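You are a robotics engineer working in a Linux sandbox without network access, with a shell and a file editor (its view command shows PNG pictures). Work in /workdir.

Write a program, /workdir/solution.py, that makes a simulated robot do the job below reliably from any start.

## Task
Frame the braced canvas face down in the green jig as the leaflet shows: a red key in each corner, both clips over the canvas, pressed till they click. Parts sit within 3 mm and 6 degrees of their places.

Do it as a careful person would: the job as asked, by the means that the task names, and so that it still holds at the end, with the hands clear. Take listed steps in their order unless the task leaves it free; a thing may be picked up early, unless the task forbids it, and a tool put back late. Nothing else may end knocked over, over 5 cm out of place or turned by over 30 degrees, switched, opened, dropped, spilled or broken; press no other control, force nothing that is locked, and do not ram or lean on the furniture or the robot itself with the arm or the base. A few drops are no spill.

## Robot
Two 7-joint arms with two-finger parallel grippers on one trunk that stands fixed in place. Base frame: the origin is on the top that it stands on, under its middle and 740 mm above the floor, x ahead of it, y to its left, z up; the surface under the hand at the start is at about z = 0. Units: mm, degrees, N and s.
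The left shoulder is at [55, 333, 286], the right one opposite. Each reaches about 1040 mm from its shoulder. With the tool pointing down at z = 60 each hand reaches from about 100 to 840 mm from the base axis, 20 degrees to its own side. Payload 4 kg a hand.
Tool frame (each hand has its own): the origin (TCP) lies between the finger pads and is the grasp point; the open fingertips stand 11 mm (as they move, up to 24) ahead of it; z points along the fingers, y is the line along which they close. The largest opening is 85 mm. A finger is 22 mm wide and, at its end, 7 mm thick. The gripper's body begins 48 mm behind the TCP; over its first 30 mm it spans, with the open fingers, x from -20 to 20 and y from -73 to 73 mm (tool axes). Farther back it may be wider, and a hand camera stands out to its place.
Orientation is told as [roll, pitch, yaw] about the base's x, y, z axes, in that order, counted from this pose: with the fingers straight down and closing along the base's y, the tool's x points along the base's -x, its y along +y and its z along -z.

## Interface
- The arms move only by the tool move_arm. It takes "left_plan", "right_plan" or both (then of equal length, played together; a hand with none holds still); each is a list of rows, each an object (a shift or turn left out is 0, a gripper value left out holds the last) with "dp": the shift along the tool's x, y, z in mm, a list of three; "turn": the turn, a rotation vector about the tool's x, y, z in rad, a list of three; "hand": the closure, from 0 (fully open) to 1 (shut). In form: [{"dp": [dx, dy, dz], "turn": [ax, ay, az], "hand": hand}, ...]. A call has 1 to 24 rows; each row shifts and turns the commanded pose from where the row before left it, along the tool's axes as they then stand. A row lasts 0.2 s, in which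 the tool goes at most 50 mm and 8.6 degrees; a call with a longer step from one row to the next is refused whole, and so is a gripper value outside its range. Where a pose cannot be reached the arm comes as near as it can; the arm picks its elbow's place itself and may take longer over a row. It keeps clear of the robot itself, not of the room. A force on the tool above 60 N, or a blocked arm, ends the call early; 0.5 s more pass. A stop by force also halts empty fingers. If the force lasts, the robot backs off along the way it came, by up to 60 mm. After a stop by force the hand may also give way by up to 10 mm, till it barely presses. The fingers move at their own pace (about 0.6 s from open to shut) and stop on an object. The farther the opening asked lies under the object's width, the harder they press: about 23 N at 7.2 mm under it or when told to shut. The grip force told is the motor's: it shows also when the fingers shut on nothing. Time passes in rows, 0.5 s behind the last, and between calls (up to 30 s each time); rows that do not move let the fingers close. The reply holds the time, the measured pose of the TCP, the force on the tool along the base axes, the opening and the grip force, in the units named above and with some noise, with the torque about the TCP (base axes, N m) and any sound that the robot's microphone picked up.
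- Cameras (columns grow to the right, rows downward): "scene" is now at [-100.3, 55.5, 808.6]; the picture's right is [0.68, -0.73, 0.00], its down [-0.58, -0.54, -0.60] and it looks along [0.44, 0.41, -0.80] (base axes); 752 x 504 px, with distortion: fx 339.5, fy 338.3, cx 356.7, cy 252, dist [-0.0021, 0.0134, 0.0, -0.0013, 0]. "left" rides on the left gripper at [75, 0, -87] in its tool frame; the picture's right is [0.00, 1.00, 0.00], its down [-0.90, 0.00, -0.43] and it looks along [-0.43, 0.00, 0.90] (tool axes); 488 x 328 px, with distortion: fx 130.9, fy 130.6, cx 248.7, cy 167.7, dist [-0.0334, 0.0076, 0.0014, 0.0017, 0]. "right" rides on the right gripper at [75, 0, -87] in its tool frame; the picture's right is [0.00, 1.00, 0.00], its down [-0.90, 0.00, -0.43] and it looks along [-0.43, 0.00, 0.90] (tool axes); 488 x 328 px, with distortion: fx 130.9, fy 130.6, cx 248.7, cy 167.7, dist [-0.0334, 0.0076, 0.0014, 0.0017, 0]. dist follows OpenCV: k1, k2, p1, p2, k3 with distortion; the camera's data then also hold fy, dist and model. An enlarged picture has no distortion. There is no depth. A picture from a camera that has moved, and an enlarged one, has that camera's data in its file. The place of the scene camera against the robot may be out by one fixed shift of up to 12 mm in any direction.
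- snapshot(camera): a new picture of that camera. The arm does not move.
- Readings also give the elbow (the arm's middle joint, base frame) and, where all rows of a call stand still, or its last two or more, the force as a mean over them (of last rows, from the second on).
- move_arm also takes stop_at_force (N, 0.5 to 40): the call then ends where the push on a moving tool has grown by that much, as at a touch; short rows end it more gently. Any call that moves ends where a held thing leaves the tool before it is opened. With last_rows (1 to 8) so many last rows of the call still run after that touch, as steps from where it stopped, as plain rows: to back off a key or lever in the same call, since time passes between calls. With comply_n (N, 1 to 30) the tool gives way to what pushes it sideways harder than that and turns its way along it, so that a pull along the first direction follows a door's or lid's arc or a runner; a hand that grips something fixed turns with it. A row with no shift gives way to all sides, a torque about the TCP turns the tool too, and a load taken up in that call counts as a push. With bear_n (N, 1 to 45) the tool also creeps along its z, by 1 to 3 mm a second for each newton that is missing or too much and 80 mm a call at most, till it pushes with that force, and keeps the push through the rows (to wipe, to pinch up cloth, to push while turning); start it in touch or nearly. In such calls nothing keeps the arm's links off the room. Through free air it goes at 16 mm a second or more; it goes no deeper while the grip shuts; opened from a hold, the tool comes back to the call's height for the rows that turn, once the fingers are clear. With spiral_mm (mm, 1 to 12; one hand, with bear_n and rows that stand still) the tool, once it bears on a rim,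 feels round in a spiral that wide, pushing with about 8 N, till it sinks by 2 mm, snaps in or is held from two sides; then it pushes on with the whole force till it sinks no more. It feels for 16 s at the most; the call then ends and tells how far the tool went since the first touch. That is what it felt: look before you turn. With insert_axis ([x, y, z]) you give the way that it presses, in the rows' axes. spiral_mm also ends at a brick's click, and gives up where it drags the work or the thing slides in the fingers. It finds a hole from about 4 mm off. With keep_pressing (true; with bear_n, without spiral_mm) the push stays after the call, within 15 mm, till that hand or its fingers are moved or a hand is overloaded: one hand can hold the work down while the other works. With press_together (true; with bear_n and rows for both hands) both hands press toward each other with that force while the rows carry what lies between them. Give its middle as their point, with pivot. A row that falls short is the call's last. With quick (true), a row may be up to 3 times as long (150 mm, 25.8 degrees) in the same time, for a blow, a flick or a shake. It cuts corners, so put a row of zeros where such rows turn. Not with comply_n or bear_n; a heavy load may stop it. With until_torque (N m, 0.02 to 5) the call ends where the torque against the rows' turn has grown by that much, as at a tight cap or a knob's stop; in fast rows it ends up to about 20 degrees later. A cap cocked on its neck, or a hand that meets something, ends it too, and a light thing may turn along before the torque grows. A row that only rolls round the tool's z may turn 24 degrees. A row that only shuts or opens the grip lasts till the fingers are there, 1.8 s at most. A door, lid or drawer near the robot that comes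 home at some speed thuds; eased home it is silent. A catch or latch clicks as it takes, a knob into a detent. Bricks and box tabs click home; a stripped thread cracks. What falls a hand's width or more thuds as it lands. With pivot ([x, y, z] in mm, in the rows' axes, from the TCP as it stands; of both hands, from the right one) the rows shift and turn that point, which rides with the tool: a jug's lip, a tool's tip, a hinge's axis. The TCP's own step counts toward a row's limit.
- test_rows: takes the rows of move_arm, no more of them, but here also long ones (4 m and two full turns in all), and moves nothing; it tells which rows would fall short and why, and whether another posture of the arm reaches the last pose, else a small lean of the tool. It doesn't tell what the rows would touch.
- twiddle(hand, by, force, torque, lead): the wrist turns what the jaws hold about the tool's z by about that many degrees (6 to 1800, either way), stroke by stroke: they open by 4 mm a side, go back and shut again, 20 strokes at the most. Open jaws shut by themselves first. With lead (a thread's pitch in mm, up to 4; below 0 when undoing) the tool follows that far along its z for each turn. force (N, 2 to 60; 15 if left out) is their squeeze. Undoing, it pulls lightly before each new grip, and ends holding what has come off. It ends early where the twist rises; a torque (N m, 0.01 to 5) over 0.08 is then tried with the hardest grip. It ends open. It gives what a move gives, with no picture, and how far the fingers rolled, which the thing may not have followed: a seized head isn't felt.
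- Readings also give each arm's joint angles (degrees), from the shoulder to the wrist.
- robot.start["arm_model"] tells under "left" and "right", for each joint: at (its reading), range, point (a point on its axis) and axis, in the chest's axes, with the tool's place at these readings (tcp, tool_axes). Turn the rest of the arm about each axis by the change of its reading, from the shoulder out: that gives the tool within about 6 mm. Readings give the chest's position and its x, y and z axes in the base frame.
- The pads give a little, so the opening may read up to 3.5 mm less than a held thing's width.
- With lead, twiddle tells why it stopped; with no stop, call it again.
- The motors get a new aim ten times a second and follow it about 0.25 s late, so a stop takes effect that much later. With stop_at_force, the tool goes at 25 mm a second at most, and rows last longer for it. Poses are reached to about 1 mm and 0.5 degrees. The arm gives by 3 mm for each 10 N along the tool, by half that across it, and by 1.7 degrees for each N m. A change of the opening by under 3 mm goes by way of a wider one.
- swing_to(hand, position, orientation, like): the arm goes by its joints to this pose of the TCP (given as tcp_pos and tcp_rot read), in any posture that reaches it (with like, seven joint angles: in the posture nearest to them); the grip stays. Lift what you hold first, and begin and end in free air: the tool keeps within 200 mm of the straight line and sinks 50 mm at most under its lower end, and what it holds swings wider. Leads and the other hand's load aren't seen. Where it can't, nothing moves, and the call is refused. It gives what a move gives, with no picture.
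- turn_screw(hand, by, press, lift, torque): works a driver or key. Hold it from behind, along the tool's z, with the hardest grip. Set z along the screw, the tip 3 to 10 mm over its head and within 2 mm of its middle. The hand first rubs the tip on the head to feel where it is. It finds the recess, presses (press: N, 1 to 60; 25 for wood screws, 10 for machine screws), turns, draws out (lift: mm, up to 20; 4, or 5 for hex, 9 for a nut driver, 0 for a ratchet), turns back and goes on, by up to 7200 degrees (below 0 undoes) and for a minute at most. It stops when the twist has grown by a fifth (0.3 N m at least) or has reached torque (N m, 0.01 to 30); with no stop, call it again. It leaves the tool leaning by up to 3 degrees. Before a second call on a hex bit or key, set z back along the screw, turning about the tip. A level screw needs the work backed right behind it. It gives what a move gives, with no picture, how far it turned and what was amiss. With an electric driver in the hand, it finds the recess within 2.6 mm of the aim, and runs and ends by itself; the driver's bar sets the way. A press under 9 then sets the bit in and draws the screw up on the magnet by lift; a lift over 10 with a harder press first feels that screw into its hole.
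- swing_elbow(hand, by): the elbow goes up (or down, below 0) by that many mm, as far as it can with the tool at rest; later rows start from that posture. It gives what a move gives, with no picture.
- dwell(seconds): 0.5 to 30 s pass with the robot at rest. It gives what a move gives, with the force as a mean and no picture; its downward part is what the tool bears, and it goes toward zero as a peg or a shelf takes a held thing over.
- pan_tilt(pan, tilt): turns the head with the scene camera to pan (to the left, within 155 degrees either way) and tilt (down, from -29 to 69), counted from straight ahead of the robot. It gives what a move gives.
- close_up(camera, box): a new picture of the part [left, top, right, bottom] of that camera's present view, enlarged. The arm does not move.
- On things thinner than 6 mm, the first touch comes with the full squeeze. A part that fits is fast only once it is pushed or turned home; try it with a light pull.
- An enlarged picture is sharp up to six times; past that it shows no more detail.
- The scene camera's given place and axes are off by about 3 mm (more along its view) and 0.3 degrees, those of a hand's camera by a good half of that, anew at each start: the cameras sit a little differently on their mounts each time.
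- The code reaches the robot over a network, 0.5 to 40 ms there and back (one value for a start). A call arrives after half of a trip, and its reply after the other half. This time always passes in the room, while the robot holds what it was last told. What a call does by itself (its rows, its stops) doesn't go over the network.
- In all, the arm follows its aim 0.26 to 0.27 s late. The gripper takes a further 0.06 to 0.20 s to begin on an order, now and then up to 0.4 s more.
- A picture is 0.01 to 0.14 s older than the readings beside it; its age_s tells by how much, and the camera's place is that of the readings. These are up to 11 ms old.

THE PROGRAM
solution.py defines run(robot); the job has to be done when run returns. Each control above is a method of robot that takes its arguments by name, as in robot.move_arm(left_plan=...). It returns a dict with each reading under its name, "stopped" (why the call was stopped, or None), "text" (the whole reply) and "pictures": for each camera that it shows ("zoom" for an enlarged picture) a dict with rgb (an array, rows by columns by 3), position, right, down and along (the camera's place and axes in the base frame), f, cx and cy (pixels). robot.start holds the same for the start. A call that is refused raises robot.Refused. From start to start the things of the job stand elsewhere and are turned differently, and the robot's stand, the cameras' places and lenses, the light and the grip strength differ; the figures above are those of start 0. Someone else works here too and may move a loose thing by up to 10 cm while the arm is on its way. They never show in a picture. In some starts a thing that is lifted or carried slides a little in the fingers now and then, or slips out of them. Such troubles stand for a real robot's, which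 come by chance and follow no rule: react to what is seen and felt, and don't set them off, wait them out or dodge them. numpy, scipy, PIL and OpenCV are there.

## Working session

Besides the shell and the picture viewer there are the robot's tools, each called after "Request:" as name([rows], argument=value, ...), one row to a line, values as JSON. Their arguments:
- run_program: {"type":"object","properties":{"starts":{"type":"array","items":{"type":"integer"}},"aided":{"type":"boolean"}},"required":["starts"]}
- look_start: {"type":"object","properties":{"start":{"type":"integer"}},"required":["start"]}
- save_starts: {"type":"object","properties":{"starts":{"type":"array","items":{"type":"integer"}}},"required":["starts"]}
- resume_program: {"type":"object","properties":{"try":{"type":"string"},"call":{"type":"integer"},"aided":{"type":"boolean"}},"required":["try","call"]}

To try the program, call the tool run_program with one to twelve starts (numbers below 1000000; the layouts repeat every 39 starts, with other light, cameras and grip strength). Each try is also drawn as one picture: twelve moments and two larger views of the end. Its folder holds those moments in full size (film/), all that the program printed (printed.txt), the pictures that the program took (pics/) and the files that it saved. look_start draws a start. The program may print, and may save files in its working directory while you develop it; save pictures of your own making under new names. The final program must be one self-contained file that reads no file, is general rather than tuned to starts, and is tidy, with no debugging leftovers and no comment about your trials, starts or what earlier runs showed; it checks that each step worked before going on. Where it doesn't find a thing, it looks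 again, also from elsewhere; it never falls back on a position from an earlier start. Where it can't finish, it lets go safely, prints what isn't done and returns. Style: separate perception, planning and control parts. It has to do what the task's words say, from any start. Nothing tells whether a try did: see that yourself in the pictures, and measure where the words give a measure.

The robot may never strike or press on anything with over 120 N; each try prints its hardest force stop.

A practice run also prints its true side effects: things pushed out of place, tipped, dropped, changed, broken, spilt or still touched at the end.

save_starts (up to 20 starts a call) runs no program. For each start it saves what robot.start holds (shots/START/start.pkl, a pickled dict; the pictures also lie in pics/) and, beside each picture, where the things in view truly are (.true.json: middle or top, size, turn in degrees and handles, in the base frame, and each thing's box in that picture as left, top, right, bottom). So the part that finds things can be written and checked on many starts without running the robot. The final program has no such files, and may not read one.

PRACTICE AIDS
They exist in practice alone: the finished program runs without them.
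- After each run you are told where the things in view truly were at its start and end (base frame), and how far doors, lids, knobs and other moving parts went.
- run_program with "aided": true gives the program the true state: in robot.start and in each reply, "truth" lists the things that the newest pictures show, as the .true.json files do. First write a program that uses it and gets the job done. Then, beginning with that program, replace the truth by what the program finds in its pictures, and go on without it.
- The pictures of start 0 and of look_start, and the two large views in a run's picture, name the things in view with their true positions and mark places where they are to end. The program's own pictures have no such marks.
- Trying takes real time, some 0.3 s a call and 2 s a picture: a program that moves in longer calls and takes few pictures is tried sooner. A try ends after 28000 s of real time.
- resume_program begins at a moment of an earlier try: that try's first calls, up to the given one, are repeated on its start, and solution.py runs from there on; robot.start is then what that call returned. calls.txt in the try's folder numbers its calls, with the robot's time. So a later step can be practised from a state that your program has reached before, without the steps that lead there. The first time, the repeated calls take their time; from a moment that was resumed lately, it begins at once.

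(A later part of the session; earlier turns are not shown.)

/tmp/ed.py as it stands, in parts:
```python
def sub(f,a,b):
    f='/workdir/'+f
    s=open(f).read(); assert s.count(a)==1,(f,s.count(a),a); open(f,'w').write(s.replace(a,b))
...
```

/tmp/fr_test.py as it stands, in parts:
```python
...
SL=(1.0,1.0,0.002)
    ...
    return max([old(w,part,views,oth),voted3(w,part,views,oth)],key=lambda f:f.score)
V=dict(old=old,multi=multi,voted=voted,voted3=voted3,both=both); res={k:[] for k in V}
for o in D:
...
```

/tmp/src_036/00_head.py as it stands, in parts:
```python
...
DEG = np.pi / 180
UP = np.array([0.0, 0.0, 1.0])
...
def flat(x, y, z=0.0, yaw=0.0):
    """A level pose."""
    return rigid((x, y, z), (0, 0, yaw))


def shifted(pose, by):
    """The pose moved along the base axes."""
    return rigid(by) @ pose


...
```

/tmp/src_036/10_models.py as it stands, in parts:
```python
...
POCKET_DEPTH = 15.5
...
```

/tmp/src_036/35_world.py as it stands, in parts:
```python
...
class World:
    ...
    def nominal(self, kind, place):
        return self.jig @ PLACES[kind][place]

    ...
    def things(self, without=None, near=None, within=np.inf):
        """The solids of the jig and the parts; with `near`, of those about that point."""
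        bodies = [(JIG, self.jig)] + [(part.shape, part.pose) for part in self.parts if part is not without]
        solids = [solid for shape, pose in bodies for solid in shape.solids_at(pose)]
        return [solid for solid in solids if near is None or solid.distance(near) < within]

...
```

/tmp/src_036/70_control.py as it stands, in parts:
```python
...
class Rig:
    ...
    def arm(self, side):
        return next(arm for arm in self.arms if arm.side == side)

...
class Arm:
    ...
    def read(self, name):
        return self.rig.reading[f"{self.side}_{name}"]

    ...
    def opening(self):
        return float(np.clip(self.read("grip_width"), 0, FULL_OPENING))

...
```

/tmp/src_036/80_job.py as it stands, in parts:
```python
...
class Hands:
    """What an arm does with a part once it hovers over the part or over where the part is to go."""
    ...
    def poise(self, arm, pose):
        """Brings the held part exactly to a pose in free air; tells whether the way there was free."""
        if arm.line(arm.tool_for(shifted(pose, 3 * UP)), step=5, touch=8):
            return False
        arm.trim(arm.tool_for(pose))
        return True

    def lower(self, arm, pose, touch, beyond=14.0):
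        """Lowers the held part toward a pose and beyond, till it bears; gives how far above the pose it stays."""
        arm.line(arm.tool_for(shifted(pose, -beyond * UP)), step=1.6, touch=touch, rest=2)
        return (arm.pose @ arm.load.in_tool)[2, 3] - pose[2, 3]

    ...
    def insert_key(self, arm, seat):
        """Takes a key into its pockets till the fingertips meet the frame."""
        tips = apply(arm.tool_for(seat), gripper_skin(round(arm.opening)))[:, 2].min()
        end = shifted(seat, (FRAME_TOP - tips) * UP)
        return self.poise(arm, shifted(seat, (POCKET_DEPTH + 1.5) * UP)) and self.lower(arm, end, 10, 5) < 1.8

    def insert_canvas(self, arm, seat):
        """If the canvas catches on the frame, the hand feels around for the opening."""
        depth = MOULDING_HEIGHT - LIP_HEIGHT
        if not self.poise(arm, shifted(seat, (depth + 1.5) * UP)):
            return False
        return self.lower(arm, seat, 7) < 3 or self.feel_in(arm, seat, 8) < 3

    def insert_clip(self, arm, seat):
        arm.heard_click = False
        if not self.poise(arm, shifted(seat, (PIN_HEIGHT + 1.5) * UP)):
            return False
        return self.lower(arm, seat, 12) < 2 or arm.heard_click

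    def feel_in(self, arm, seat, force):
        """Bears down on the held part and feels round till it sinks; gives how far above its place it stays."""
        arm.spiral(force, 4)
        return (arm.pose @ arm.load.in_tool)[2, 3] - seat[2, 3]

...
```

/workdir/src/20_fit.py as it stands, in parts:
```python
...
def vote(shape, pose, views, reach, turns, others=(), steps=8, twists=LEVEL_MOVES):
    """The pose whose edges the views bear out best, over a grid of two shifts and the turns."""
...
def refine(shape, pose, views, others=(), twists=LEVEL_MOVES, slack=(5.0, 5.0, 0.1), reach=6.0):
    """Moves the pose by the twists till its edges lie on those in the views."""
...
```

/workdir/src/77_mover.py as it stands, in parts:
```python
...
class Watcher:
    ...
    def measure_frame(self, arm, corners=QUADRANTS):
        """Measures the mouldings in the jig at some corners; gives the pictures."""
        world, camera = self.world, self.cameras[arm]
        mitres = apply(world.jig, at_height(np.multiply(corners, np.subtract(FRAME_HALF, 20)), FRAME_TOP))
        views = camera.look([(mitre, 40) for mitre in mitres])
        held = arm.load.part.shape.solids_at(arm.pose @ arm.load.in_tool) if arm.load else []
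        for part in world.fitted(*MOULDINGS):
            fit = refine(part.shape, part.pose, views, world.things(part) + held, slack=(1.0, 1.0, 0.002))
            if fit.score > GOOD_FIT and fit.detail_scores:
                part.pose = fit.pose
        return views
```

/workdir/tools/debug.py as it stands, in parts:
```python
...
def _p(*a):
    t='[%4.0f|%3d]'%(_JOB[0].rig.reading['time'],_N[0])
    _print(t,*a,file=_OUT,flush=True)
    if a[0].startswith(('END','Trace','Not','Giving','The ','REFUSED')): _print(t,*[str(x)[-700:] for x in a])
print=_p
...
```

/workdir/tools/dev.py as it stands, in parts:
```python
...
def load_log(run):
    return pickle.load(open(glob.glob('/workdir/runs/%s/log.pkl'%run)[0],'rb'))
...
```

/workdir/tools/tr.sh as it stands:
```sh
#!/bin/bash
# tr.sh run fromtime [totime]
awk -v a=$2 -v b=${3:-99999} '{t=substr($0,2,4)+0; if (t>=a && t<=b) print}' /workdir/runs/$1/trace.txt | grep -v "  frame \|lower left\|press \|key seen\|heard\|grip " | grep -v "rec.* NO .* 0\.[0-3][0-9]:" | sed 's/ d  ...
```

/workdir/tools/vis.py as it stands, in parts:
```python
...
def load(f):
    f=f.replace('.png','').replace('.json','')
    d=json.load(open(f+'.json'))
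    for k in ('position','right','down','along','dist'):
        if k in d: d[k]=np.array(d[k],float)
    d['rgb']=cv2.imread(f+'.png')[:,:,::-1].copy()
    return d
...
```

```bash
cd /workdir; python3 - <<'E'
s=open('/tmp/fr_test.py').read()
s=s.replace("V=dict(old=old,multi=multi,voted=voted,voted3=voted3,both=both)","""def vt(reach,turns,steps):
    def fn(w,part,views,oth):
        N=w.nominal(part.kind,part.place)
        return refine(part.shape,vote(part.shape,N,views,reach,np.array(turns)*DEG,oth,steps),views,oth,slack=SL)
    return fn
V=dict(v2=voted,v25=vt(2.5,[0],8),v3=vt(3,[0],8),t=vt(2.5,[-0.4,0,0.4],8))""")
open('/tmp/fr_test2.py','w').write(s)
E
python3 /tmp/fr_test2.py 0 0; cat tools/build.sh; cat tools/hook_drop.py | head -30; grep -n "tries" src/*.py
```

```text
037_start59 [125, 126, 127] short moulding 0 prior 0.5 v2 1.2/0.77 v25 1.2/0.77 v3 1.2/0.77 t 1.4/0.77
037_start59 [143, 144] short moulding 0 prior 1.4 v2 2.0/0.86 v25 2.0/0.86 v3 1.9/0.86 t 1.6/0.87
037_start60 [100, 101, 102] short moulding 0 prior 2.0 v2 1.7/0.84 v25 1.8/0.84 v3 1.7/0.84 t 1.4/0.85
037_start60 [100, 101, 102] short moulding 1 prior 0.4 v2 1.5/0.80 v25 0.8/0.81 v3 1.6/0.80 t 1.6/0.82
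037_start60 [159, 160] long moulding 0 prior 1.6 v2 1.6/0.79 v25 1.6/0.79 v3 1.6/0.79 t 0.6/0.82
037_start60 [159, 160] short moulding 0 prior 1.3 v2 2.1/0.83 v25 2.1/0.83 v3 2.1/0.83 t 2.1/0.83
037_start62 [78] long moulding 1 prior 0.1 v2 1.6/0.73 v25 1.6/0.73 v3 1.7/0.75 t 2.1/0.75
037_start63 [140, 141] short moulding 1 prior 1.0 v2 1.3/0.87 v25 1.3/0.87 v3 1.3/0.87 t 1.3/0.87
037_start65 [133, 134] short moulding 0 prior 0.7 v2 0.8/0.88 v25 1.0/0.87 v3 0.8/0.88 t 1.5/0.85
037_start67 [83] long moulding 1 prior 1.1 v2 0.9/0.87 v25 0.9/0.87 v3 0.9/0.87 t 1.4/0.86
037_start68 [89] long moulding 0 prior 0.7 v2 1.4/0.80 v25 1.4/0.80 v3 1.4/0.80 t 1.4/0.80
037_start68 [89] short moulding 0 prior 0.7 v2 1.7/0.85 v25 1.7/0.85 v3 1.7/0.85 t 1.7/0.85
037_start68 [121, 122] short moulding 1 prior 0.7 v2 1.7/0.83 v25 1.7/0.83 v3 1.7/0.83 t 1.7/0.83
037_start68 [121, 122] short moulding 0 prior 1.7 v2 0.9/0.88 v25 0.9/0.88 v3 0.9/0.88 t 1.3/0.88
037_start98 [98] long moulding 1 prior 0.9 v2 0.9/0.78 v25 0.9/0.78 v3 0.9/0.78 t 1.4/0.81
0.0 v2 233 rms 0.72 >1.3: 9 >1.8: 2 not ok 0
0.0 v25 233 rms 0.72 >1.3: 9 >1.8: 2 not ok 0
0.0 v3 233 rms 0.72 >1.3: 9 >1.8: 2 not ok 0
0.0 t 233 rms 0.73 >1.3: 13 >1.8: 2 not ok 0
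#!/bin/bash
# usage: build.sh [final | "python prelude" [hookfile]]
cd /workdir
if [ "$1" = final ]; then cat src/*.py > solution.py; else (cat src/*.py; echo "$1"; cat tools/debug.py; [ -n "$2" ] && cat "$2") > solution.py; fi
python3 -c "import ast;ast.parse(open('solution.py').read())" && python3 -m pyflakes solution.py 2>/dev/null | head
# practice only: let keys and clips fall, to exercise the recovery
_DROPS=dict(globals().get('DROPS',{'key':2,'clip':4}))
_R=[None]
def _drop(job,arm,reach):
    part=arm.load.part
    if _R[0] is None: _R[0]=np.random.default_rng(int(np.sum(job.rig.robot.start['pictures']['scene']['rgb'],dtype=np.int64)))
    r=_R[0]
    for _ in range(20):
        shift=np.r_[r.uniform(-reach,reach,2),r.uniform(0,12)]
        axis=r.uniform(0,2*np.pi); tilt=r.uniform(0,25)*DEG*np.array([np.cos(axis),np.sin(axis),0])
        T=rigid(place_of(arm.aim)+shift,tilt)@shifted(arm.aim,-place_of(arm.aim))
        q,miss=arm.chain.settle(arm.posture[None],T)
        if miss[0]<1 and job.planner.space(arm.side).clearance(q,True)[0]>8 and arm.chain.within_range(q,5*DEG)[0] and job.planner.is_clear(T,40):
            arm.swing(q[0],T); break
    _DROPS[part.kind]-=1
    _p('DROP',part.kind,place_of(arm.pose),len(LOG))
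    arm.open_to(arm.opening+8); arm.grip()
    raise Trouble('dropped in practice')
_ml=Watcher.measure_load
def _ml2(w,arm):
    job=_JOB[0]; part=arm.load.part
    if _DROPS.get(part.kind,0)>0 and arm.load.goal.place is not None and (int(w.rig.reading['time']*7)%4 or part.kind=='clip'):
        _drop(job,arm,40)
    return _ml(w,arm)
Watcher.measure_load=_ml2
_pk=Hands.pick
def _pk2(h,arm,part,grasp,goal):
    _pk(h,arm,part,grasp,goal)
    if _DROPS.get(part.kind,0)>0 and not part.astray and int(arm.rig.reading['time']*7)%4==0: _drop(_JOB[0],arm,25)
Hands.pick=_pk2
src/60_planning.py:21:    tries: int = 2          # how often it may still be offered to a place before it has to be taken anew
src/60_planning.py:525:            yield [goal for goal in [load.goal] if load.tries or goal.place is None]
src/60_planning.py:526:            yield targets if load.tries else []
src/77_mover.py:21:        for tries_left in (2, 1, 0):
src/77_mover.py:23:            route = space.route(arm.posture, posture, self.trails[arm], self.planner.random, detour=tries_left < 2)
src/77_mover.py:32:                if not tries_left:
src/80_job.py:283:        if not known and part.wear < 1:     # after some tries, touch has to tell
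src/80_job.py:284:            load.tries = 0
src/80_job.py:299:        arm.load.tries -= 1
src/80_job.py:341:                    arm.load.tries, arm.load.goal = 0, None
```

```bash
cd /workdir; cat > /tmp/e1.py <<'E'
exec(open('/tmp/ed.py').read())
sub('src/77_mover.py',"""            fit = refine(part.shape, part.pose, views, world.things(part) + held, slack=(1.0, 1.0, 0.002))
""","""            others = world.things(part) + held
            pose = vote(part.shape, world.nominal(part.kind, part.place), views, 2.5, [0], others)
            fit = refine(part.shape, pose, views, others, slack=(1.0, 1.0, 0.002))
""")
sub('src/80_job.py',"""        return self.poise(arm, shifted(seat, (POCKET_DEPTH + 1.5) * UP)) and self.lower(arm, end, 10, 5) < 1.8
""","""        if not self.poise(arm, shifted(seat, (POCKET_DEPTH + 1.5) * UP)):
            return False
        return self.lower(arm, end, 10, 5) < 1.8 or self.feel_in(arm, end, 10) < 1.8
""")
sub('src/80_job.py',"""        return self.lower(arm, seat, 12) < 2 or arm.heard_click
""","""        return self.lower(arm, seat, 12) < 2 or arm.heard_click or self.feel_in(arm, seat, 12) < 2 or arm.heard_click
""")
sub('src/80_job.py','''        """If the canvas catches on the frame, the hand feels around for the opening."""
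''','')
E
python3 /tmp/e1.py
cat > tools/hook_off.py <<'E'
# practice only: aim keys and clips beside their places, to exercise the feeling-in
_R=[None]
_ins=Hands.insert
def _ins2(h,arm,seat):
    if _R[0] is None: _R[0]=np.random.default_rng(int(np.sum(arm.rig.robot.start['pictures']['scene']['rgb'],dtype=np.int64)))
    if arm.load.part.kind in ('key','clip') and arm.load.part.wear<0.5:
        a=_R[0].uniform(0,7); m=_R[0].uniform(2,3.5)
        _p('OFFSET',arm.load.part.kind,'%.1f %.1f'%(m*np.cos(a),m*np.sin(a)))
        seat=seat@flat(m*np.cos(a),m*np.sin(a))
    return _ins(h,arm,seat)
Hands.insert=_ins2
E
tools/build.sh "LIMIT=2000" tools/hook_off.py
```

```text
(no output)
```

Request:
run_program(starts=[62,64,41,52], aided=true)

```text
start 62: the program ran to its end; ended at 496 s after 312 calls; force stops 0; side effects: none; picture: runs/038_start62/film.png
truly, at the start (base frame, mm): long frame moulding middle [290.0, 184.0, 15.0], turned 2.0 degrees; butterfly key middle [171.0, 345.0, 8.0], turned -41.0 degrees; short frame moulding middle [65.0, -139.0, 11.0], turned -169.0 degrees; butterfly key middle [243.0, 378.0, 8.0], turned -76.0 degrees; long frame moulding middle [295.0, 282.0, 15.0], turned -3.0 degrees; butterfly key middle [396.0, 386.0, 8.0], turned -136.0 degrees; short frame moulding middle [349.0, -268.0, 11.0], turned -180.0 degrees; butterfly key middle [442.0, 367.0, 8.0], turned -100.0 degrees; braced canvas middle [403.0, -424.0, 8.0], turned 33.0 degrees; canvas clip middle [347.0, 451.0, 8.0], turned -2.0 degrees; picture frame leaflet middle [596.0, 80.0, 133.0], turned -86.0 degrees
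truly, at the end (base frame, mm): long frame moulding middle [373.0, 1.0, 27.0], turned 90.0 degrees; butterfly key middle [214.0, -107.0, 26.0], turned -45.0 degrees; short frame moulding middle [295.0, 104.0, 23.0], turned 180.0 degrees; butterfly key middle [213.0, 108.0, 26.0], turned -133.0 degrees; long frame moulding middle [217.0, 0.0, 27.0], turned -90.0 degrees; butterfly key middle [377.0, 108.0, 26.0], turned 137.0 degrees; short frame moulding middle [295.0, -104.0, 23.0], turned 0.0 degrees; butterfly key middle [377.0, -107.0, 26.0], turned -132.0 degrees; braced canvas middle [295.0, 1.0, 26.0], turned 90.0 degrees; canvas clip middle [362.0, 1.0, 42.0], turned 90.0 degrees; canvas clip middle [228.0, 0.0, 42.0], turned -90.0 degrees
[ 495|310] The frame is finished.
[ 496|312] END verdict worst 1.5 mm 2.7 deg dz 0.5 not there or unseen: []
[ 496|312] END real 689 cpu 38 pics 123 fitted 11

start 64: the program ran to its end; ended at 781 s after 466 calls; force stops 0; side effects: none; picture: runs/038_start64/film.png
truly, at the start (base frame, mm): long frame moulding middle [113.0, -62.0, 15.0], turned -99.0 degrees; butterfly key middle [260.0, 405.0, 8.0], turned 19.0 degrees; short frame moulding middle [241.0, -303.0, 11.0], turned 176.0 degrees; butterfly key middle [215.0, 332.0, 8.0], turned -94.0 degrees; long frame moulding middle [139.0, 230.0, 15.0], turned 7.0 degrees; butterfly key middle [149.0, 339.0, 8.0], turned -36.0 degrees; short frame moulding middle [220.0, -387.0, 11.0], turned -175.0 degrees; butterfly key middle [349.0, 302.0, 8.0], turned 65.0 degrees; braced canvas middle [403.0, -515.0, 8.0], turned -12.0 degrees; canvas clip middle [324.0, 193.0, 8.0], turned 95.0 degrees; canvas clip middle [406.0, 353.0,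 8.0], turned 173.0 degrees; picture frame leaflet middle [527.0, -44.0, 133.0], turned -82.0 degrees; grooved post middle [264.0, -769.0, 79.0], turned 180.0 degrees; square pot rim middle [230.0, -663.0, 9.0], turned -90.0 degrees
truly, at the end (base frame, mm): long frame moulding middle [216.0, -100.0, 27.0], turned -90.0 degrees; butterfly key middle [376.0, -206.0, 26.0], turned 45.0 degrees; short frame moulding middle [294.0, 4.0, 23.0], turned -180.0 degrees; butterfly key middle [376.0, 8.0, 26.0], turned -44.0 degrees; long frame moulding middle [373.0, -99.0, 27.0], turned 90.0 degrees; short frame moulding middle [294.0, -203.0, 23.0], turned 1.0 degrees; butterfly key middle [213.0, 7.0, 26.0], turned 45.0 degrees; braced canvas middle [403.0, -515.0, 8.0], turned -12.0 degrees; canvas clip middle [324.0, 193.0, 8.0], turned 95.0 degrees; canvas clip middle [406.0, 353.0, 8.0], turned 173.0 degrees
[ 774|463] Giving up: a key is nowhere to be seen
[ 779|464] Not fitted: 1 x key, 1 x canvas, 2 x clip
[ 780|466] END verdict worst 1.0 mm 1.0 deg dz 0.5 not there or unseen: ['key', 'canvas', 'clip', 'clip']
[ 780|466] END real 980 cpu 86 pics 218 fitted 7

start 41: the program ran to its end; ended at 495 s after 333 calls; force stops 0; side effects: none; picture: runs/038_start41/film.png
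truly, at the start (base frame, mm): long frame moulding middle [311.0, 500.0, 15.0], turned 2.0 degrees; butterfly key middle [511.0, 729.0, 8.0], turned -85.0 degrees; short frame moulding middle [154.0, 140.0, 11.0], turned 143.0 degrees; butterfly key middle [379.0, 606.0, 8.0], turned 24.0 degrees; long frame moulding middle [106.0, 612.0, 15.0], turned 166.0 degrees; butterfly key middle [132.0, 517.0, 8.0], turned -126.0 degrees; short frame moulding middle [275.0, 16.0, 11.0], turned 180.0 degrees; butterfly key middle [320.0, 793.0, 8.0], turned 57.0 degrees; braced canvas middle [259.0, -100.0, 8.0], turned -9.0 degrees; canvas clip middle [482.0, 575.0, 8.0], turned -170.0 degrees; canvas clip middle [277.0, 654.0, 8.0], turned 62.0 degrees; picture frame leaflet middle [563.0, 298.0, 133.0], turned -93.0 degrees; square pot rim middle [230.0, -263.0, 9.0], turned -90.0 degrees
truly, at the end (base frame, mm): long frame moulding middle [216.0, 299.0, 27.0], turned -90.0 degrees; butterfly key middle [376.0, 193.0, 26.0], turned -135.0 degrees; short frame moulding middle [295.0, 404.0, 23.0], turned -180.0 degrees; long frame moulding middle [374.0, 301.0, 27.0], turned 90.0 degrees; butterfly key middle [212.0, 192.0, 26.0], turned 135.0 degrees; short frame moulding middle [294.0, 196.0, 23.0], turned 0.0 degrees; butterfly key middle [213.0, 407.0, 26.0], turned 48.0 degrees; braced canvas middle [294.0, 299.0, 26.0], turned 90.0 degrees; canvas clip middle [227.0, 299.0, 42.0], turned -90.0 degrees; canvas clip middle [363.0, 301.0, 42.0], turned 89.0 degrees
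[ 493|331] The frame is finished.
[ 495|333] END verdict worst 2.0 mm 3.9 deg dz 0.5 not there or unseen: []
[ 495|333] END real 671 cpu 55 pics 134 fitted 11

start 52: the program ran to its end; ended at 480 s after 319 calls; force stops 0; side effects: none; picture: runs/038_start52/film.png
truly, at the start (base frame, mm): long frame moulding middle [338.0, 181.0, 15.0], turned -4.0 degrees; butterfly key middle [153.0, 95.0, 8.0], turned -7.0 degrees; short frame moulding middle [365.0, -204.0, 11.0], turned -170.0 degrees; butterfly key middle [319.0, 474.0, 8.0], turned -76.0 degrees; long frame moulding middle [303.0, 305.0, 15.0], turned 1.0 degrees; butterfly key middle [202.0, 357.0, 8.0], turned 160.0 degrees; short frame moulding middle [245.0, -286.0, 11.0], turned -178.0 degrees; butterfly key middle [276.0, 372.0, 8.0], turned 146.0 degrees; braced canvas middle [287.0, -409.0, 8.0], turned -166.0 degrees; canvas clip middle [91.0, 251.0, 8.0], turned 119.0 degrees; canvas clip middle [377.0, 382.0, 8.0], turned 29.0 degrees; picture frame leaflet middle [609.0, 71.0, 133.0], turned -87.0 degrees
truly, at the end (base frame, mm): long frame moulding middle [373.0, -1.0, 27.0], turned 90.0 degrees; butterfly key middle [213.0, -108.0, 26.0], turned -47.0 degrees; short frame moulding middle [294.0, 104.0, 23.0], turned 180.0 degrees; butterfly key middle [376.0, -108.0, 26.0], turned -135.0 degrees; long frame moulding middle [217.0, 0.0, 27.0], turned -90.0 degrees; butterfly key middle [213.0, 107.0, 26.0], turned -134.0 degrees; short frame moulding middle [295.0, -105.0, 23.0], turned 0.0 degrees; butterfly key middle [376.0, 107.0, 26.0], turned 133.0 degrees; braced canvas middle [295.0, 1.0, 26.0], turned -90.0 degrees; canvas clip middle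 [362.0, -1.0, 42.0], turned 93.0 degrees; canvas clip middle [228.0, 0.0, 42.0], turned -90.0 degrees
[ 479|317] The frame is finished.
[ 480|319] END verdict worst 1.6 mm 3.2 deg dz 0.5 not there or unseen: []
[ 480|319] END real 666 cpu 39 pics 130 fitted 11
```

```bash
cd /workdir; for r in 62 64 41 52; do echo == $r; grep -h "OFFSET\|lower left\|Setback\|STOPPED\|press\|heard\|mount\|FITTED [kc]\|Giving" runs/038_start$r/trace.txt | awk '/OFFSET/{f=1} f' | cut -c1-150; done
```

```text
== 62
[ 183|134] OFFSET key -3.0 0.3
[ 188|137]   lower left 4.2 part-seat (0.4 -0.0 4.2|0.2 0.1 -0.1) F [-0.5  0.1  1.1]
[ 205|138]   lower left 0.0 part-seat (5.6 -1.6 0.0|-0.0 0.1 -0.2) F [2.4 4.2 8.4]
[ 211|143]   press 0.2 F [0.  0.7 0.2]
[ 213|145] FITTED key 1 (0.0 0.7 0.0|0.0) 64
[ 230|156] OFFSET key 2.2 -0.1
[ 236|160]   lower left 5.4 part-seat (-0.0 0.9 5.4|0.3 0.1 0.3) F [ 0.4 -0.2 -0.1]
[ 241|161] STOPPED move_arm stopped in row 1 (left hand): it sank and bears again, or is held from two sides; the commanded pose is now th [array([ 37
[ 241|161]   lower left -0.1 part-seat (-3.6 1.1 -0.1|0.2 0.0 0.1) F [-1.5  0.4  0.3]
[ 248|166]   press 0.4 F [0.8 0.4 0.4]
[ 249|168] FITTED key 0 (1.1 0.9 0.0|0.0) 68
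[ 266|178] OFFSET key -3.4 -0.5
[ 271|181]   lower left 3.7 part-seat (-0.1 1.0 3.7|0.0 0.1 -0.2) F [-0.1  0.   0.6]
[ 281|182] STOPPED move_arm stopped in row 1 (left hand): it sank and bears again, or is held from two sides; the commanded pose is now th [array([213
[ 281|182]   lower left 0.3 part-seat (4.6 0.6 0.3|0.4 0.4 0.8) F [0.6 0.9 0.2]
[ 288|187]   press -0.1 F [-0.5  0.5  0.7]
[ 289|189] FITTED key 2 (-0.6 0.3 0.0|-0.0) 72
[ 314|202] mount (-0.5 0.9 -0.5|0.4 -0.0 0.0) score 0.87 jig (294.9 0.1 0.0|-90.1) 74..80
[ 336|212] OFFSET key 1.8 2.8
[ 342|216]   lower left 4.7 part-seat (-0.2 -0.0 4.7|-0.2 -0.2 0.1) F [0.1 0.9 0.7]
[ 359|217]   lower left -0.2 part-seat (-2.9 -1.0 -0.2|0.1 -0.2 -0.6) F [1.9 0.3 8.5]
[ 366|222]   press 0.2 F [0.  0.4 1.3]
[ 368|224] FITTED key 3 (0.4 -1.0 0.0|-0.0) 84
[ 392|247]   lower left -0.2 part-seat (0.4 -0.3 -0.2|-0.0 0.1 -0.0) F [ 0.4 -0.6  2.2]
[ 394|254] FITTED canvas 0 (-1.0 0.4 0.0|-180.0) 101
[ 418|266] OFFSET clip -0.1 -3.4
[ 424|270]   lower left 7.7 part-seat (0.3 0.4 7.7|0.3 0.2 -0.2) F [-0.3  0.1  1.1]
[ 430|271] STOPPED move_arm stopped in row 1 (left hand): it sank and bears again, or is held from two sides; the commanded pose is now th [array([216
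[ 430|271]     heard: snap
[ 430|271]   lower left 0.8 part-seat (0.2 3.8 0.8|0.1 0.1 -0.1) F [0.  0.2 0.9]
[ 432|274] FITTED clip 0 (-0.2 -0.0 0.0|1.3) 106
[ 464|287] OFFSET clip -2.5 0.4
[ 469|290]   lower left 7.0 part-seat (-0.2 -0.7 7.0|-0.0 -0.2 -0.1) F [1.3 0.6 1.6]
[ 475|291] STOPPED move_arm stopped in row 1 (left hand): it sank and bears again, or is held from two sides; the commanded pose is now th [array([380
[ 475|291]     heard: snap
[ 475|291]   lower left 0.1 part-seat (2.3 0.5 0.1|0.4 0.9 -0.1) F [0.6 0.4 1. ]
[ 477|294] FITTED clip 1 (0.8 -0.5 0.0|0.3) 110
[ 484|297] FITTED key 1 (0.0 0.7 0.0|0.0) 111
[ 487|299] FITTED key 0 (1.1 0.9 0.0|0.0) 112
[ 487|300] FITTED key 2 (-0.6 0.3 0.0|-0.0) 113
[ 487|301] FITTED key 3 (0.4 -1.0 0.0|-0.0) 114
[ 487|306] FITTED canvas 0 (-0.7 -0.0 0.0|-179.8) 119
[ 487|307] FITTED clip 0 (0.1 -0.3 0.0|0.7) 120
[ 487|308] FITTED clip 1 (0.6 -0.4 0.0|-1.0) 121
== 64
[ 227|160] OFFSET key 2.4 1.4
[ 232|163]   lower left 4.7 part-seat (0.8 0.2 4.7|0.1 -0.2 0.1) F [-0.2  1.   0.8]
[ 250|164]   lower left 0.2 part-seat (-4.3 -0.8 0.2|-0.5 -0.5 0.4) F [11.1 -1.2  8.4]
[ 256|169]   press 0.4 F [-0.1 -1.2  0.8]
[ 258|171] FITTED key 2 (0.1 0.1 0.0|-180.0) 74
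[ 279|181] OFFSET key 2.8 -1.9
[ 284|185]   lower left 4.8 part-seat (-0.1 0.5 4.8|0.3 0.1 -0.1) F [ 0.6 -0.1  0.8]
[ 302|186]   lower left 0.0 part-seat (-2.5 0.6 0.0|0.1 -0.1 -0.0) F [ 1.1 -5.2  8.7]
[ 308|191]   press 0.3 F [-0.2 -1.1  0.7]
[ 310|193] FITTED key 1 (-0.1 -0.1 0.0|0.0) 78
[ 329|204] OFFSET key -1.7 1.3
[ 335|208]   lower left 4.8 part-seat (0.3 0.3 4.8|-0.2 0.1 0.2) F [ 0.1 -0.1  0.6]
[ 346|209] STOPPED move_arm stopped in row 1 (right hand): it sank and bears again, or is held from two sides; the commanded pose is now t [array([ 37
[ 346|209]   lower left 0.1 part-seat (2.5 1.0 0.1|-0.9 -0.1 0.1) F [-0.1 -0.2  0.2]
[ 352|214]   press -0.1 F [ 0.3 -0.8  1.1]
[ 359|218] FITTED key 0 (0.4 1.1 0.0|180.0) 83
[ 376|225] Setback: the fingers closed to 0 mm at a key
[ 379|228] Setback: a key is not where it was seen
[ 774|463] Giving up: a key is nowhere to be seen
== 41
[ 194|144] OFFSET key -1.6 1.5
[ 200|148]   lower left 5.3 part-seat (-0.3 -0.1 5.3|-0.2 0.2 0.3) F [0.  0.3 0.2]
[ 205|149] STOPPED move_arm stopped in row 1 (left hand): it sank and bears again, or is held from two sides; the commanded pose is now th [array([374
[ 205|149]   lower left -0.2 part-seat (0.6 -1.9 -0.2|0.1 0.0 0.2) F [1.  0.3 0.3]
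[ 211|154]   press 0.3 F [0.4 0.5 0. ]
[ 213|156] FITTED key 1 (-0.2 0.3 0.0|0.0) 75
[ 231|168] OFFSET key 2.1 0.4
[ 237|172]   lower left 4.6 part-seat (-0.4 0.2 4.6|-0.2 0.0 -0.0) F [-0.4  0.5  0.7]
[ 254|173]   lower left 0.1 part-seat (-2.4 -2.7 0.1|1.1 0.0 -0.0) F [ 8.2 -4.9  6. ]
[ 261|178]   press 0.2 F [-0.1  0.1  0.9]
[ 262|180] FITTED key 0 (0.5 0.6 0.0|0.0) 79
[ 282|192] OFFSET key -0.2 -3.1
[ 287|195]   lower left 5.6 part-seat (0.7 -0.3 5.6|0.1 -0.2 0.2) F [0.8 0.8 1. ]
[ 292|196] STOPPED move_arm stopped in row 1 (left hand): it sank and bears again, or is held from two sides; the commanded pose is now th [array([216
[ 292|196]   lower left -0.1 part-seat (-0.5 2.9 -0.1|-0.2 0.2 0.0) F [1.1 0.7 1.6]
[ 299|201]   press 0.1 F [0.  0.5 1.4]
[ 300|203] FITTED key 2 (-0.7 -0.8 0.0|-180.0) 83
[ 316|213] OFFSET key 2.2 -2.5
[ 322|217]   lower left 5.3 part-seat (-0.4 -0.0 5.3|-0.1 0.1 -0.1) F [-0.9 -0.9  0.8]
[ 327|218] STOPPED move_arm stopped in row 1 (left hand): it sank and bears again, or is held from two sides; the commanded pose is now th [array([216
[ 327|218]   lower left 0.1 part-seat (-2.4 1.9 0.1|-0.1 0.1 -0.1) F [ 0.1 -0.2  0.6]
[ 333|223]   press -0.1 F [ 0.  -0.8  1.7]
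[ 335|225] FITTED key 3 (-0.7 -0.5 0.0|0.0) 87
[ 364|248]   lower left -0.5 part-seat (-0.1 -0.1 -0.5|-0.2 -0.2 0.2) F [0.4 0.3 0. ]
[ 366|255] FITTED canvas 0 (-0.2 -1.0 0.0|-179.9) 103
[ 386|266] OFFSET clip -0.7 3.4
[ 391|269]   lower left 6.9 part-seat (-0.5 -0.6 6.9|-0.0 -0.2 -0.1) F [-0.2  0.   2.1]
[ 397|270] STOPPED move_arm stopped in row 1 (left hand): it sank and bears again, or is held from two sides; the commanded pose is now th [array([373
[ 397|270]     heard: snap
[ 397|270]   lower left -0.1 part-seat (1.2 -3.4 -0.1|0.2 0.3 -0.0) F [-1.1 -1.2  1.7]
[ 399|273] FITTED clip 1 (1.4 -0.6 0.0|-0.0) 108
[ 430|286]   lower left 0.2 part-seat (0.9 -0.7 0.2|0.0 -0.0 0.0) F [-0.9  0.   0. ]
[ 452|301] mount (-0.1 -0.4 2.6|0.1 0.3 0.1) score 0.86 jig (294.6 299.4 0.0|-89.9) 112..118
[ 479|315]     heard: snap
[ 479|315]   lower left 0.8 part-seat (-0.2 0.3 0.8|-0.1 0.0 0.1) F [-0.2 -1.1  0.5]
[ 482|318] FITTED clip 0 (0.2 -0.7 0.0|-1.6) 122
[ 484|320] FITTED key 1 (-0.2 0.3 0.0|0.0) 123
[ 484|321] FITTED key 0 (0.5 0.6 0.0|0.0) 124
[ 484|322] FITTED key 2 (-0.7 -0.8 0.0|-180.0) 125
[ 488|325] FITTED key 3 (-0.7 -0.5 0.0|0.0) 127
[ 488|328] FITTED canvas 0 (0.1 -1.5 0.0|-179.8) 130
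[ 488|329] FITTED clip 1 (1.6 -0.5 0.0|-0.7) 131
[ 488|330] FITTED clip 0 (0.5 -1.5 0.0|0.8) 132
== 52
[ 202|146] OFFSET key -2.9 1.5
[ 208|150]   lower left 4.7 part-seat (0.6 0.3 4.7|-0.2 0.1 0.1) F [-0.1 -0.4  0.9]
[ 225|151]   lower left 0.2 part-seat (3.3 -3.5 0.2|1.4 0.1 0.2) F [13.1 -5.6  5.7]
[ 231|156]   press 0.0 F [-0.7  0.6  0.9]
[ 233|158] FITTED key 0 (-0.3 0.4 0.0|-0.0) 74
[ 248|168] OFFSET key -1.0 2.0
[ 254|171]   lower left 4.2 part-seat (-0.0 0.2 4.2|-0.1 0.2 0.2) F [ 0.4 -0.5  0.4]
[ 271|172]   lower left 0.1 part-seat (0.4 -3.8 0.1|1.0 -1.0 0.9) F [10.3 -2.2  6. ]
[ 277|177]   press 0.1 F [ 0.  -0.2  0.6]
[ 278|179] FITTED key 1 (-1.2 0.7 0.0|-0.0) 78
[ 299|190] OFFSET key 2.2 -2.6
[ 305|194]   lower left 7.5 part-seat (0.1 0.6 7.5|0.3 0.2 -0.1) F [ 0. -1.  1.]
[ 310|195] STOPPED move_arm stopped in row 1 (right hand): it sank and bears again, or is held from two sides; the commanded pose is now t [array([213
[ 310|195]   lower left 0.0 part-seat (-0.6 3.3 0.0|-0.1 -0.1 -0.1) F [-1.1  0.3 -0.5]
[ 316|200]   press 0.3 F [-0.8 -1.4  1.1]
[ 318|202] FITTED key 2 (0.6 -0.5 0.0|-180.0) 82
[ 329|209] STOPPED move_arm stopped in row 6 (right hand): the held thing left the tool; the commanded pose is now the measured one [array([153.9,  94
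[ 329|209] Setback: stopped in row 6 (right hand): the held thing left the tool; the commanded pose is now the measured one
[ 342|223] OFFSET key -1.6 -1.4
[ 348|227]   lower left 5.0 part-seat (0.4 -0.2 5.0|0.0 -0.0 0.3) F [ 0.2 -0.1  0.1]
[ 356|228] STOPPED move_arm stopped in row 1 (right hand): it sank and bears again, or is held from two sides; the commanded pose is now t [array([ 21
[ 356|228]   lower left -0.0 part-seat (4.1 2.4 -0.0|-0.3 0.4 0.5) F [-1.4  0.2  0.3]
[ 362|233]   press 0.4 F [ 0.  -0.1  1.3]
[ 364|235] FITTED key 3 (0.1 -0.2 0.0|0.0) 91
[ 392|257]   lower left -0.8 part-seat (0.4 -0.3 -0.8|0.0 -0.1 -0.1) F [-0.6  0.   1.6]
[ 395|264] FITTED canvas 0 (-0.9 1.0 0.0|179.9) 107
[ 421|276] OFFSET clip -2.5 -1.0
[ 426|279]   lower left 7.3 part-seat (0.7 0.6 7.3|-0.1 -0.2 0.1) F [0.4 0.4 1. ]
[ 430|280] STOPPED move_arm stopped in row 1 (left hand): it sank and bears again, or is held from two sides; the commanded pose is now th [array([216
[ 430|280]     heard: snap
[ 430|280]   lower left 0.7 part-seat (2.0 0.3 0.7|0.0 0.1 0.1) F [-0.5 -0.5  0.5]
[ 433|283] FITTED clip 0 (-0.3 0.3 0.0|0.0) 112
[ 457|296] OFFSET clip 2.5 -1.2
[ 463|300]   lower left 7.4 part-seat (0.0 -0.7 7.4|-0.2 -0.0 0.0) F [-1.2  0.6  1.3]
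[ 468|301] STOPPED move_arm stopped in row 1 (right hand): it sank and bears again, or is held from two sides; the commanded pose is now t [array([376
[ 468|301]     heard: snap
[ 468|301]   lower left 1.0 part-seat (-2.6 1.3 1.0|-0.6 -0.2 0.0) F [0.6 0.3 0.5]
[ 470|304] FITTED clip 1 (-0.1 0.0 0.0|2.7) 117
[ 474|306] FITTED key 0 (-0.3 0.4 0.0|-0.0) 118
[ 474|307] FITTED key 1 (-1.2 0.7 0.0|-0.0) 119
[ 474|308] FITTED key 2 (0.6 -0.5 0.0|-180.0) 120
[ 474|309] FITTED key 3 (0.1 -0.2 0.0|0.0) 121
[ 474|314] FITTED canvas 0 (-1.3 -0.1 0.0|179.8) 126
[ 474|315] FITTED clip 0 (-0.5 0.5 0.0|0.2) 127
[ 474|316] FITTED clip 1 (-0.6 0.4 0.0|2.7) 128
```

```bash
cd /workdir; tools/tr.sh 038_start64 359 800 | cut -c1-170 | head -120; cat > /tmp/k.py <<'E'
exec(open('/workdir/tools/dev.py').read())
L=load_log('038_start64')['log']
last=None
for i,e in enumerate(L):
    ks=sorted((t['centre'],t['yaw']) for t in e['truth'] or [] if 'key' in t['name'] and t['centre'][2]<20)
    if i>78 and ks and ks!=last: print(i,e['cam'],ks)
    last=ks
E
python3 /tmp/k.py
```

```text
[ 359|217] see [ 376.8 -207.9   33.5] 1 right 83
[ 359|218] FITTED key 0 (0.4 1.1 0.0|180.0) 83
[ 359|218] PLAN key right (148.4 338.9 0.0|-35.9) -> None (322.8 96.2 0.0|-45.0) lean -24 gc 4.5 open 30 cost 6.8 1.2s
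[ 370|221]   rec key OK (148.8 339.0 0.0|-34.0) 0.76:0.76  [84]
[ 376|225] Setback: the fingers closed to 0 mm at a key
[ 378|226] PLAN key right (148.8 339.0 0.0|-34.0) -> None (322.8 96.2 0.0|-45.0) lean -24 gc 4.5 open 30 cost 6.1 1.0s
[ 379|228] Setback: a key is not where it was seen
[ 390|233] see [146.8 340.2   0. ] 145 left 89
[ 392|235] see [146.8 340.2   0. ] 145 left 90
[ 403|244] see [143.6 434.8   0. ] 104 left 95
[ 403|245] FOUND False 10 cpu 1
[ 421|262] see [ 139.9 -503.6    0. ] 159 right 108
[ 421|265] see [671.6  60.7   0. ] 100 None 111
[ 429|266] see [ 664.1 -235.     0. ] 69 right 111
[ 429|267]   route 3 0.4s
[ 438|270] see [-42.9  13.4   0. ] 7 right 112
[ 438|271] see [ 682.5 -114.7    0. ] 33 None 113
[ 438|271]   route 3 0.8s
[ 448|274] see [  34.7 -443.8    0. ] 1 right 113
[ 448|276] see [703.6 176.9   0. ] 10 None 115
[ 448|276] FOUND False 10 cpu 8
[ 454|278] see [ 212.9 -207.2   33.5] 1 right 115
[ 457|280] see [ 212.9 -207.2   33.5] 1 right 116
[ 467|286] see [274.8   4.2   0. ] 213 right 119
[ 474|295] see [ 242.9 -287.4    0. ] 206 right 127
[ 483|303] see [294.9 379.7   0. ] 198 right 134
[ 489|310] see [  86.7 -492.3    0. ] 170 right 139
[ 497|316] see [ -14.2 -290.3    0. ] 69 right 143
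[ 503|319] see [248.2 294.8   0. ] 6 right 144
[ 503|321]   route 3 0.4s
[ 514|324] see [-22.  364.2   0. ] 18 right 146
[ 514|325]   route 4 0.3s
[ 524|329] see [ 657.5 -340.5    0. ] 138 right 147
[ 524|331] see [672.7  23.4   0. ] 92 None 149
[ 529|333] see [ 145.  -744.6    0. ] 20 right 149
[ 540|338] see [-61.2   4.2   0. ] 3 right 152
[ 540|339] see [ 685.  -136.7    0. ] 25 None 153
[ 548|341] see [610.8 164.1   0. ] 1 left 153
[ 557|344] see [ 660.2 -664.4    0. ] 92 right 154
[ 557|345] see [704.2 494.7   0. ] 6 None 155
[ 562|346] see [ 642.6 -571.9    0. ] 1 right 155
[ 562|347] FOUND False 10 cpu 18
[ 582|366] see [ 142.3 -519.1    0. ] 157 right 170
[ 591|371] see [132.2 437.7   0. ] 96 left 172
[ 599|375] see [ 119.1 -384.2    0. ] 11 left 174
[ 599|378] see [667.7  91.8   0. ] 104 None 177
[ 599|378]   route 4 0.7s
[ 617|382] see [-61.2  12.2   0. ] 4 left 177
[ 617|383]   route 3 0.3s
[ 632|388] see [ 274.6 -763.8    0. ] 9 right 178
[ 632|389] see [ 697.5 -143.     0. ] 57 None 179
[ 644|393] see [712.1 201.4   0. ] 6 left 179
[ 644|394] FOUND False 10 cpu 10
[ 644|394]   route 4 0.4s
[ 654|398] see [ 212.9 -207.2   33.5] 1 left 180
[ 659|400] see [ 212.9 -207.2   33.5] 1 left 181
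[ 670|407] see [274.8   4.2   0. ] 213 right 184
[ 676|415] see [ 258.7 -331.8    0. ] 213 right 191
[ 687|424] see [292.7 389.3   0. ] 204 right 198
[ 695|431] see [  99.9 -522.7    0. ] 170 right 203
[ 703|435] see [ 625.9 -335.6    0. ] 136 right 206
[ 710|439] see [ -31.1 -349.6    0. ] 44 right 208
[ 710|440]   route 3 0.2s
[ 723|443] see [249.9 294.    0. ] 9 right 209
[ 723|445]   route 3 0.2s
[ 732|448] see [-22.1 361.2   0. ] 16 right 211
[ 732|449] see [672.3  21.9   0. ] 89 None 212
[ 732|449]   route 3 0.4s
[ 741|452] see [ 508.3 -271.1    0. ] 5 right 212
[ 750|455] see [-61.2   4.2   0. ] 3 right 214
[ 760|458] see [ -50.7 -627.8    0. ] 18 right 215
[ 760|459] see [ 664.1 -126.6    0. ] 6 None 216
[ 774|462] see [610.8 164.1   0. ] 1 left 216
[ 774|463] see [ 626.6 -761.2    0. ] 12 None 217
[ 774|463] see [710.9 496.1   0. ] 4 None 217
[ 774|463] FOUND False 10 cpu 16
[ 774|463] Giving up: a key is nowhere to be seen
[ 779|464] Not fitted: 1 x key, 1 x canvas, 2 x clip
[ 780|466] END verdict worst 1.0 mm 1.0 deg dz 0.5 not there or unseen: ['key', 'canvas', 'clip', 'clip']
[ 780|466] END real 980 cpu 86 pics 218 fitted 7
80 right [([149.0, 339.0, 8.0], -36.0)]
85 right [([87.0, 357.0, 8.0], -32.0)]
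```

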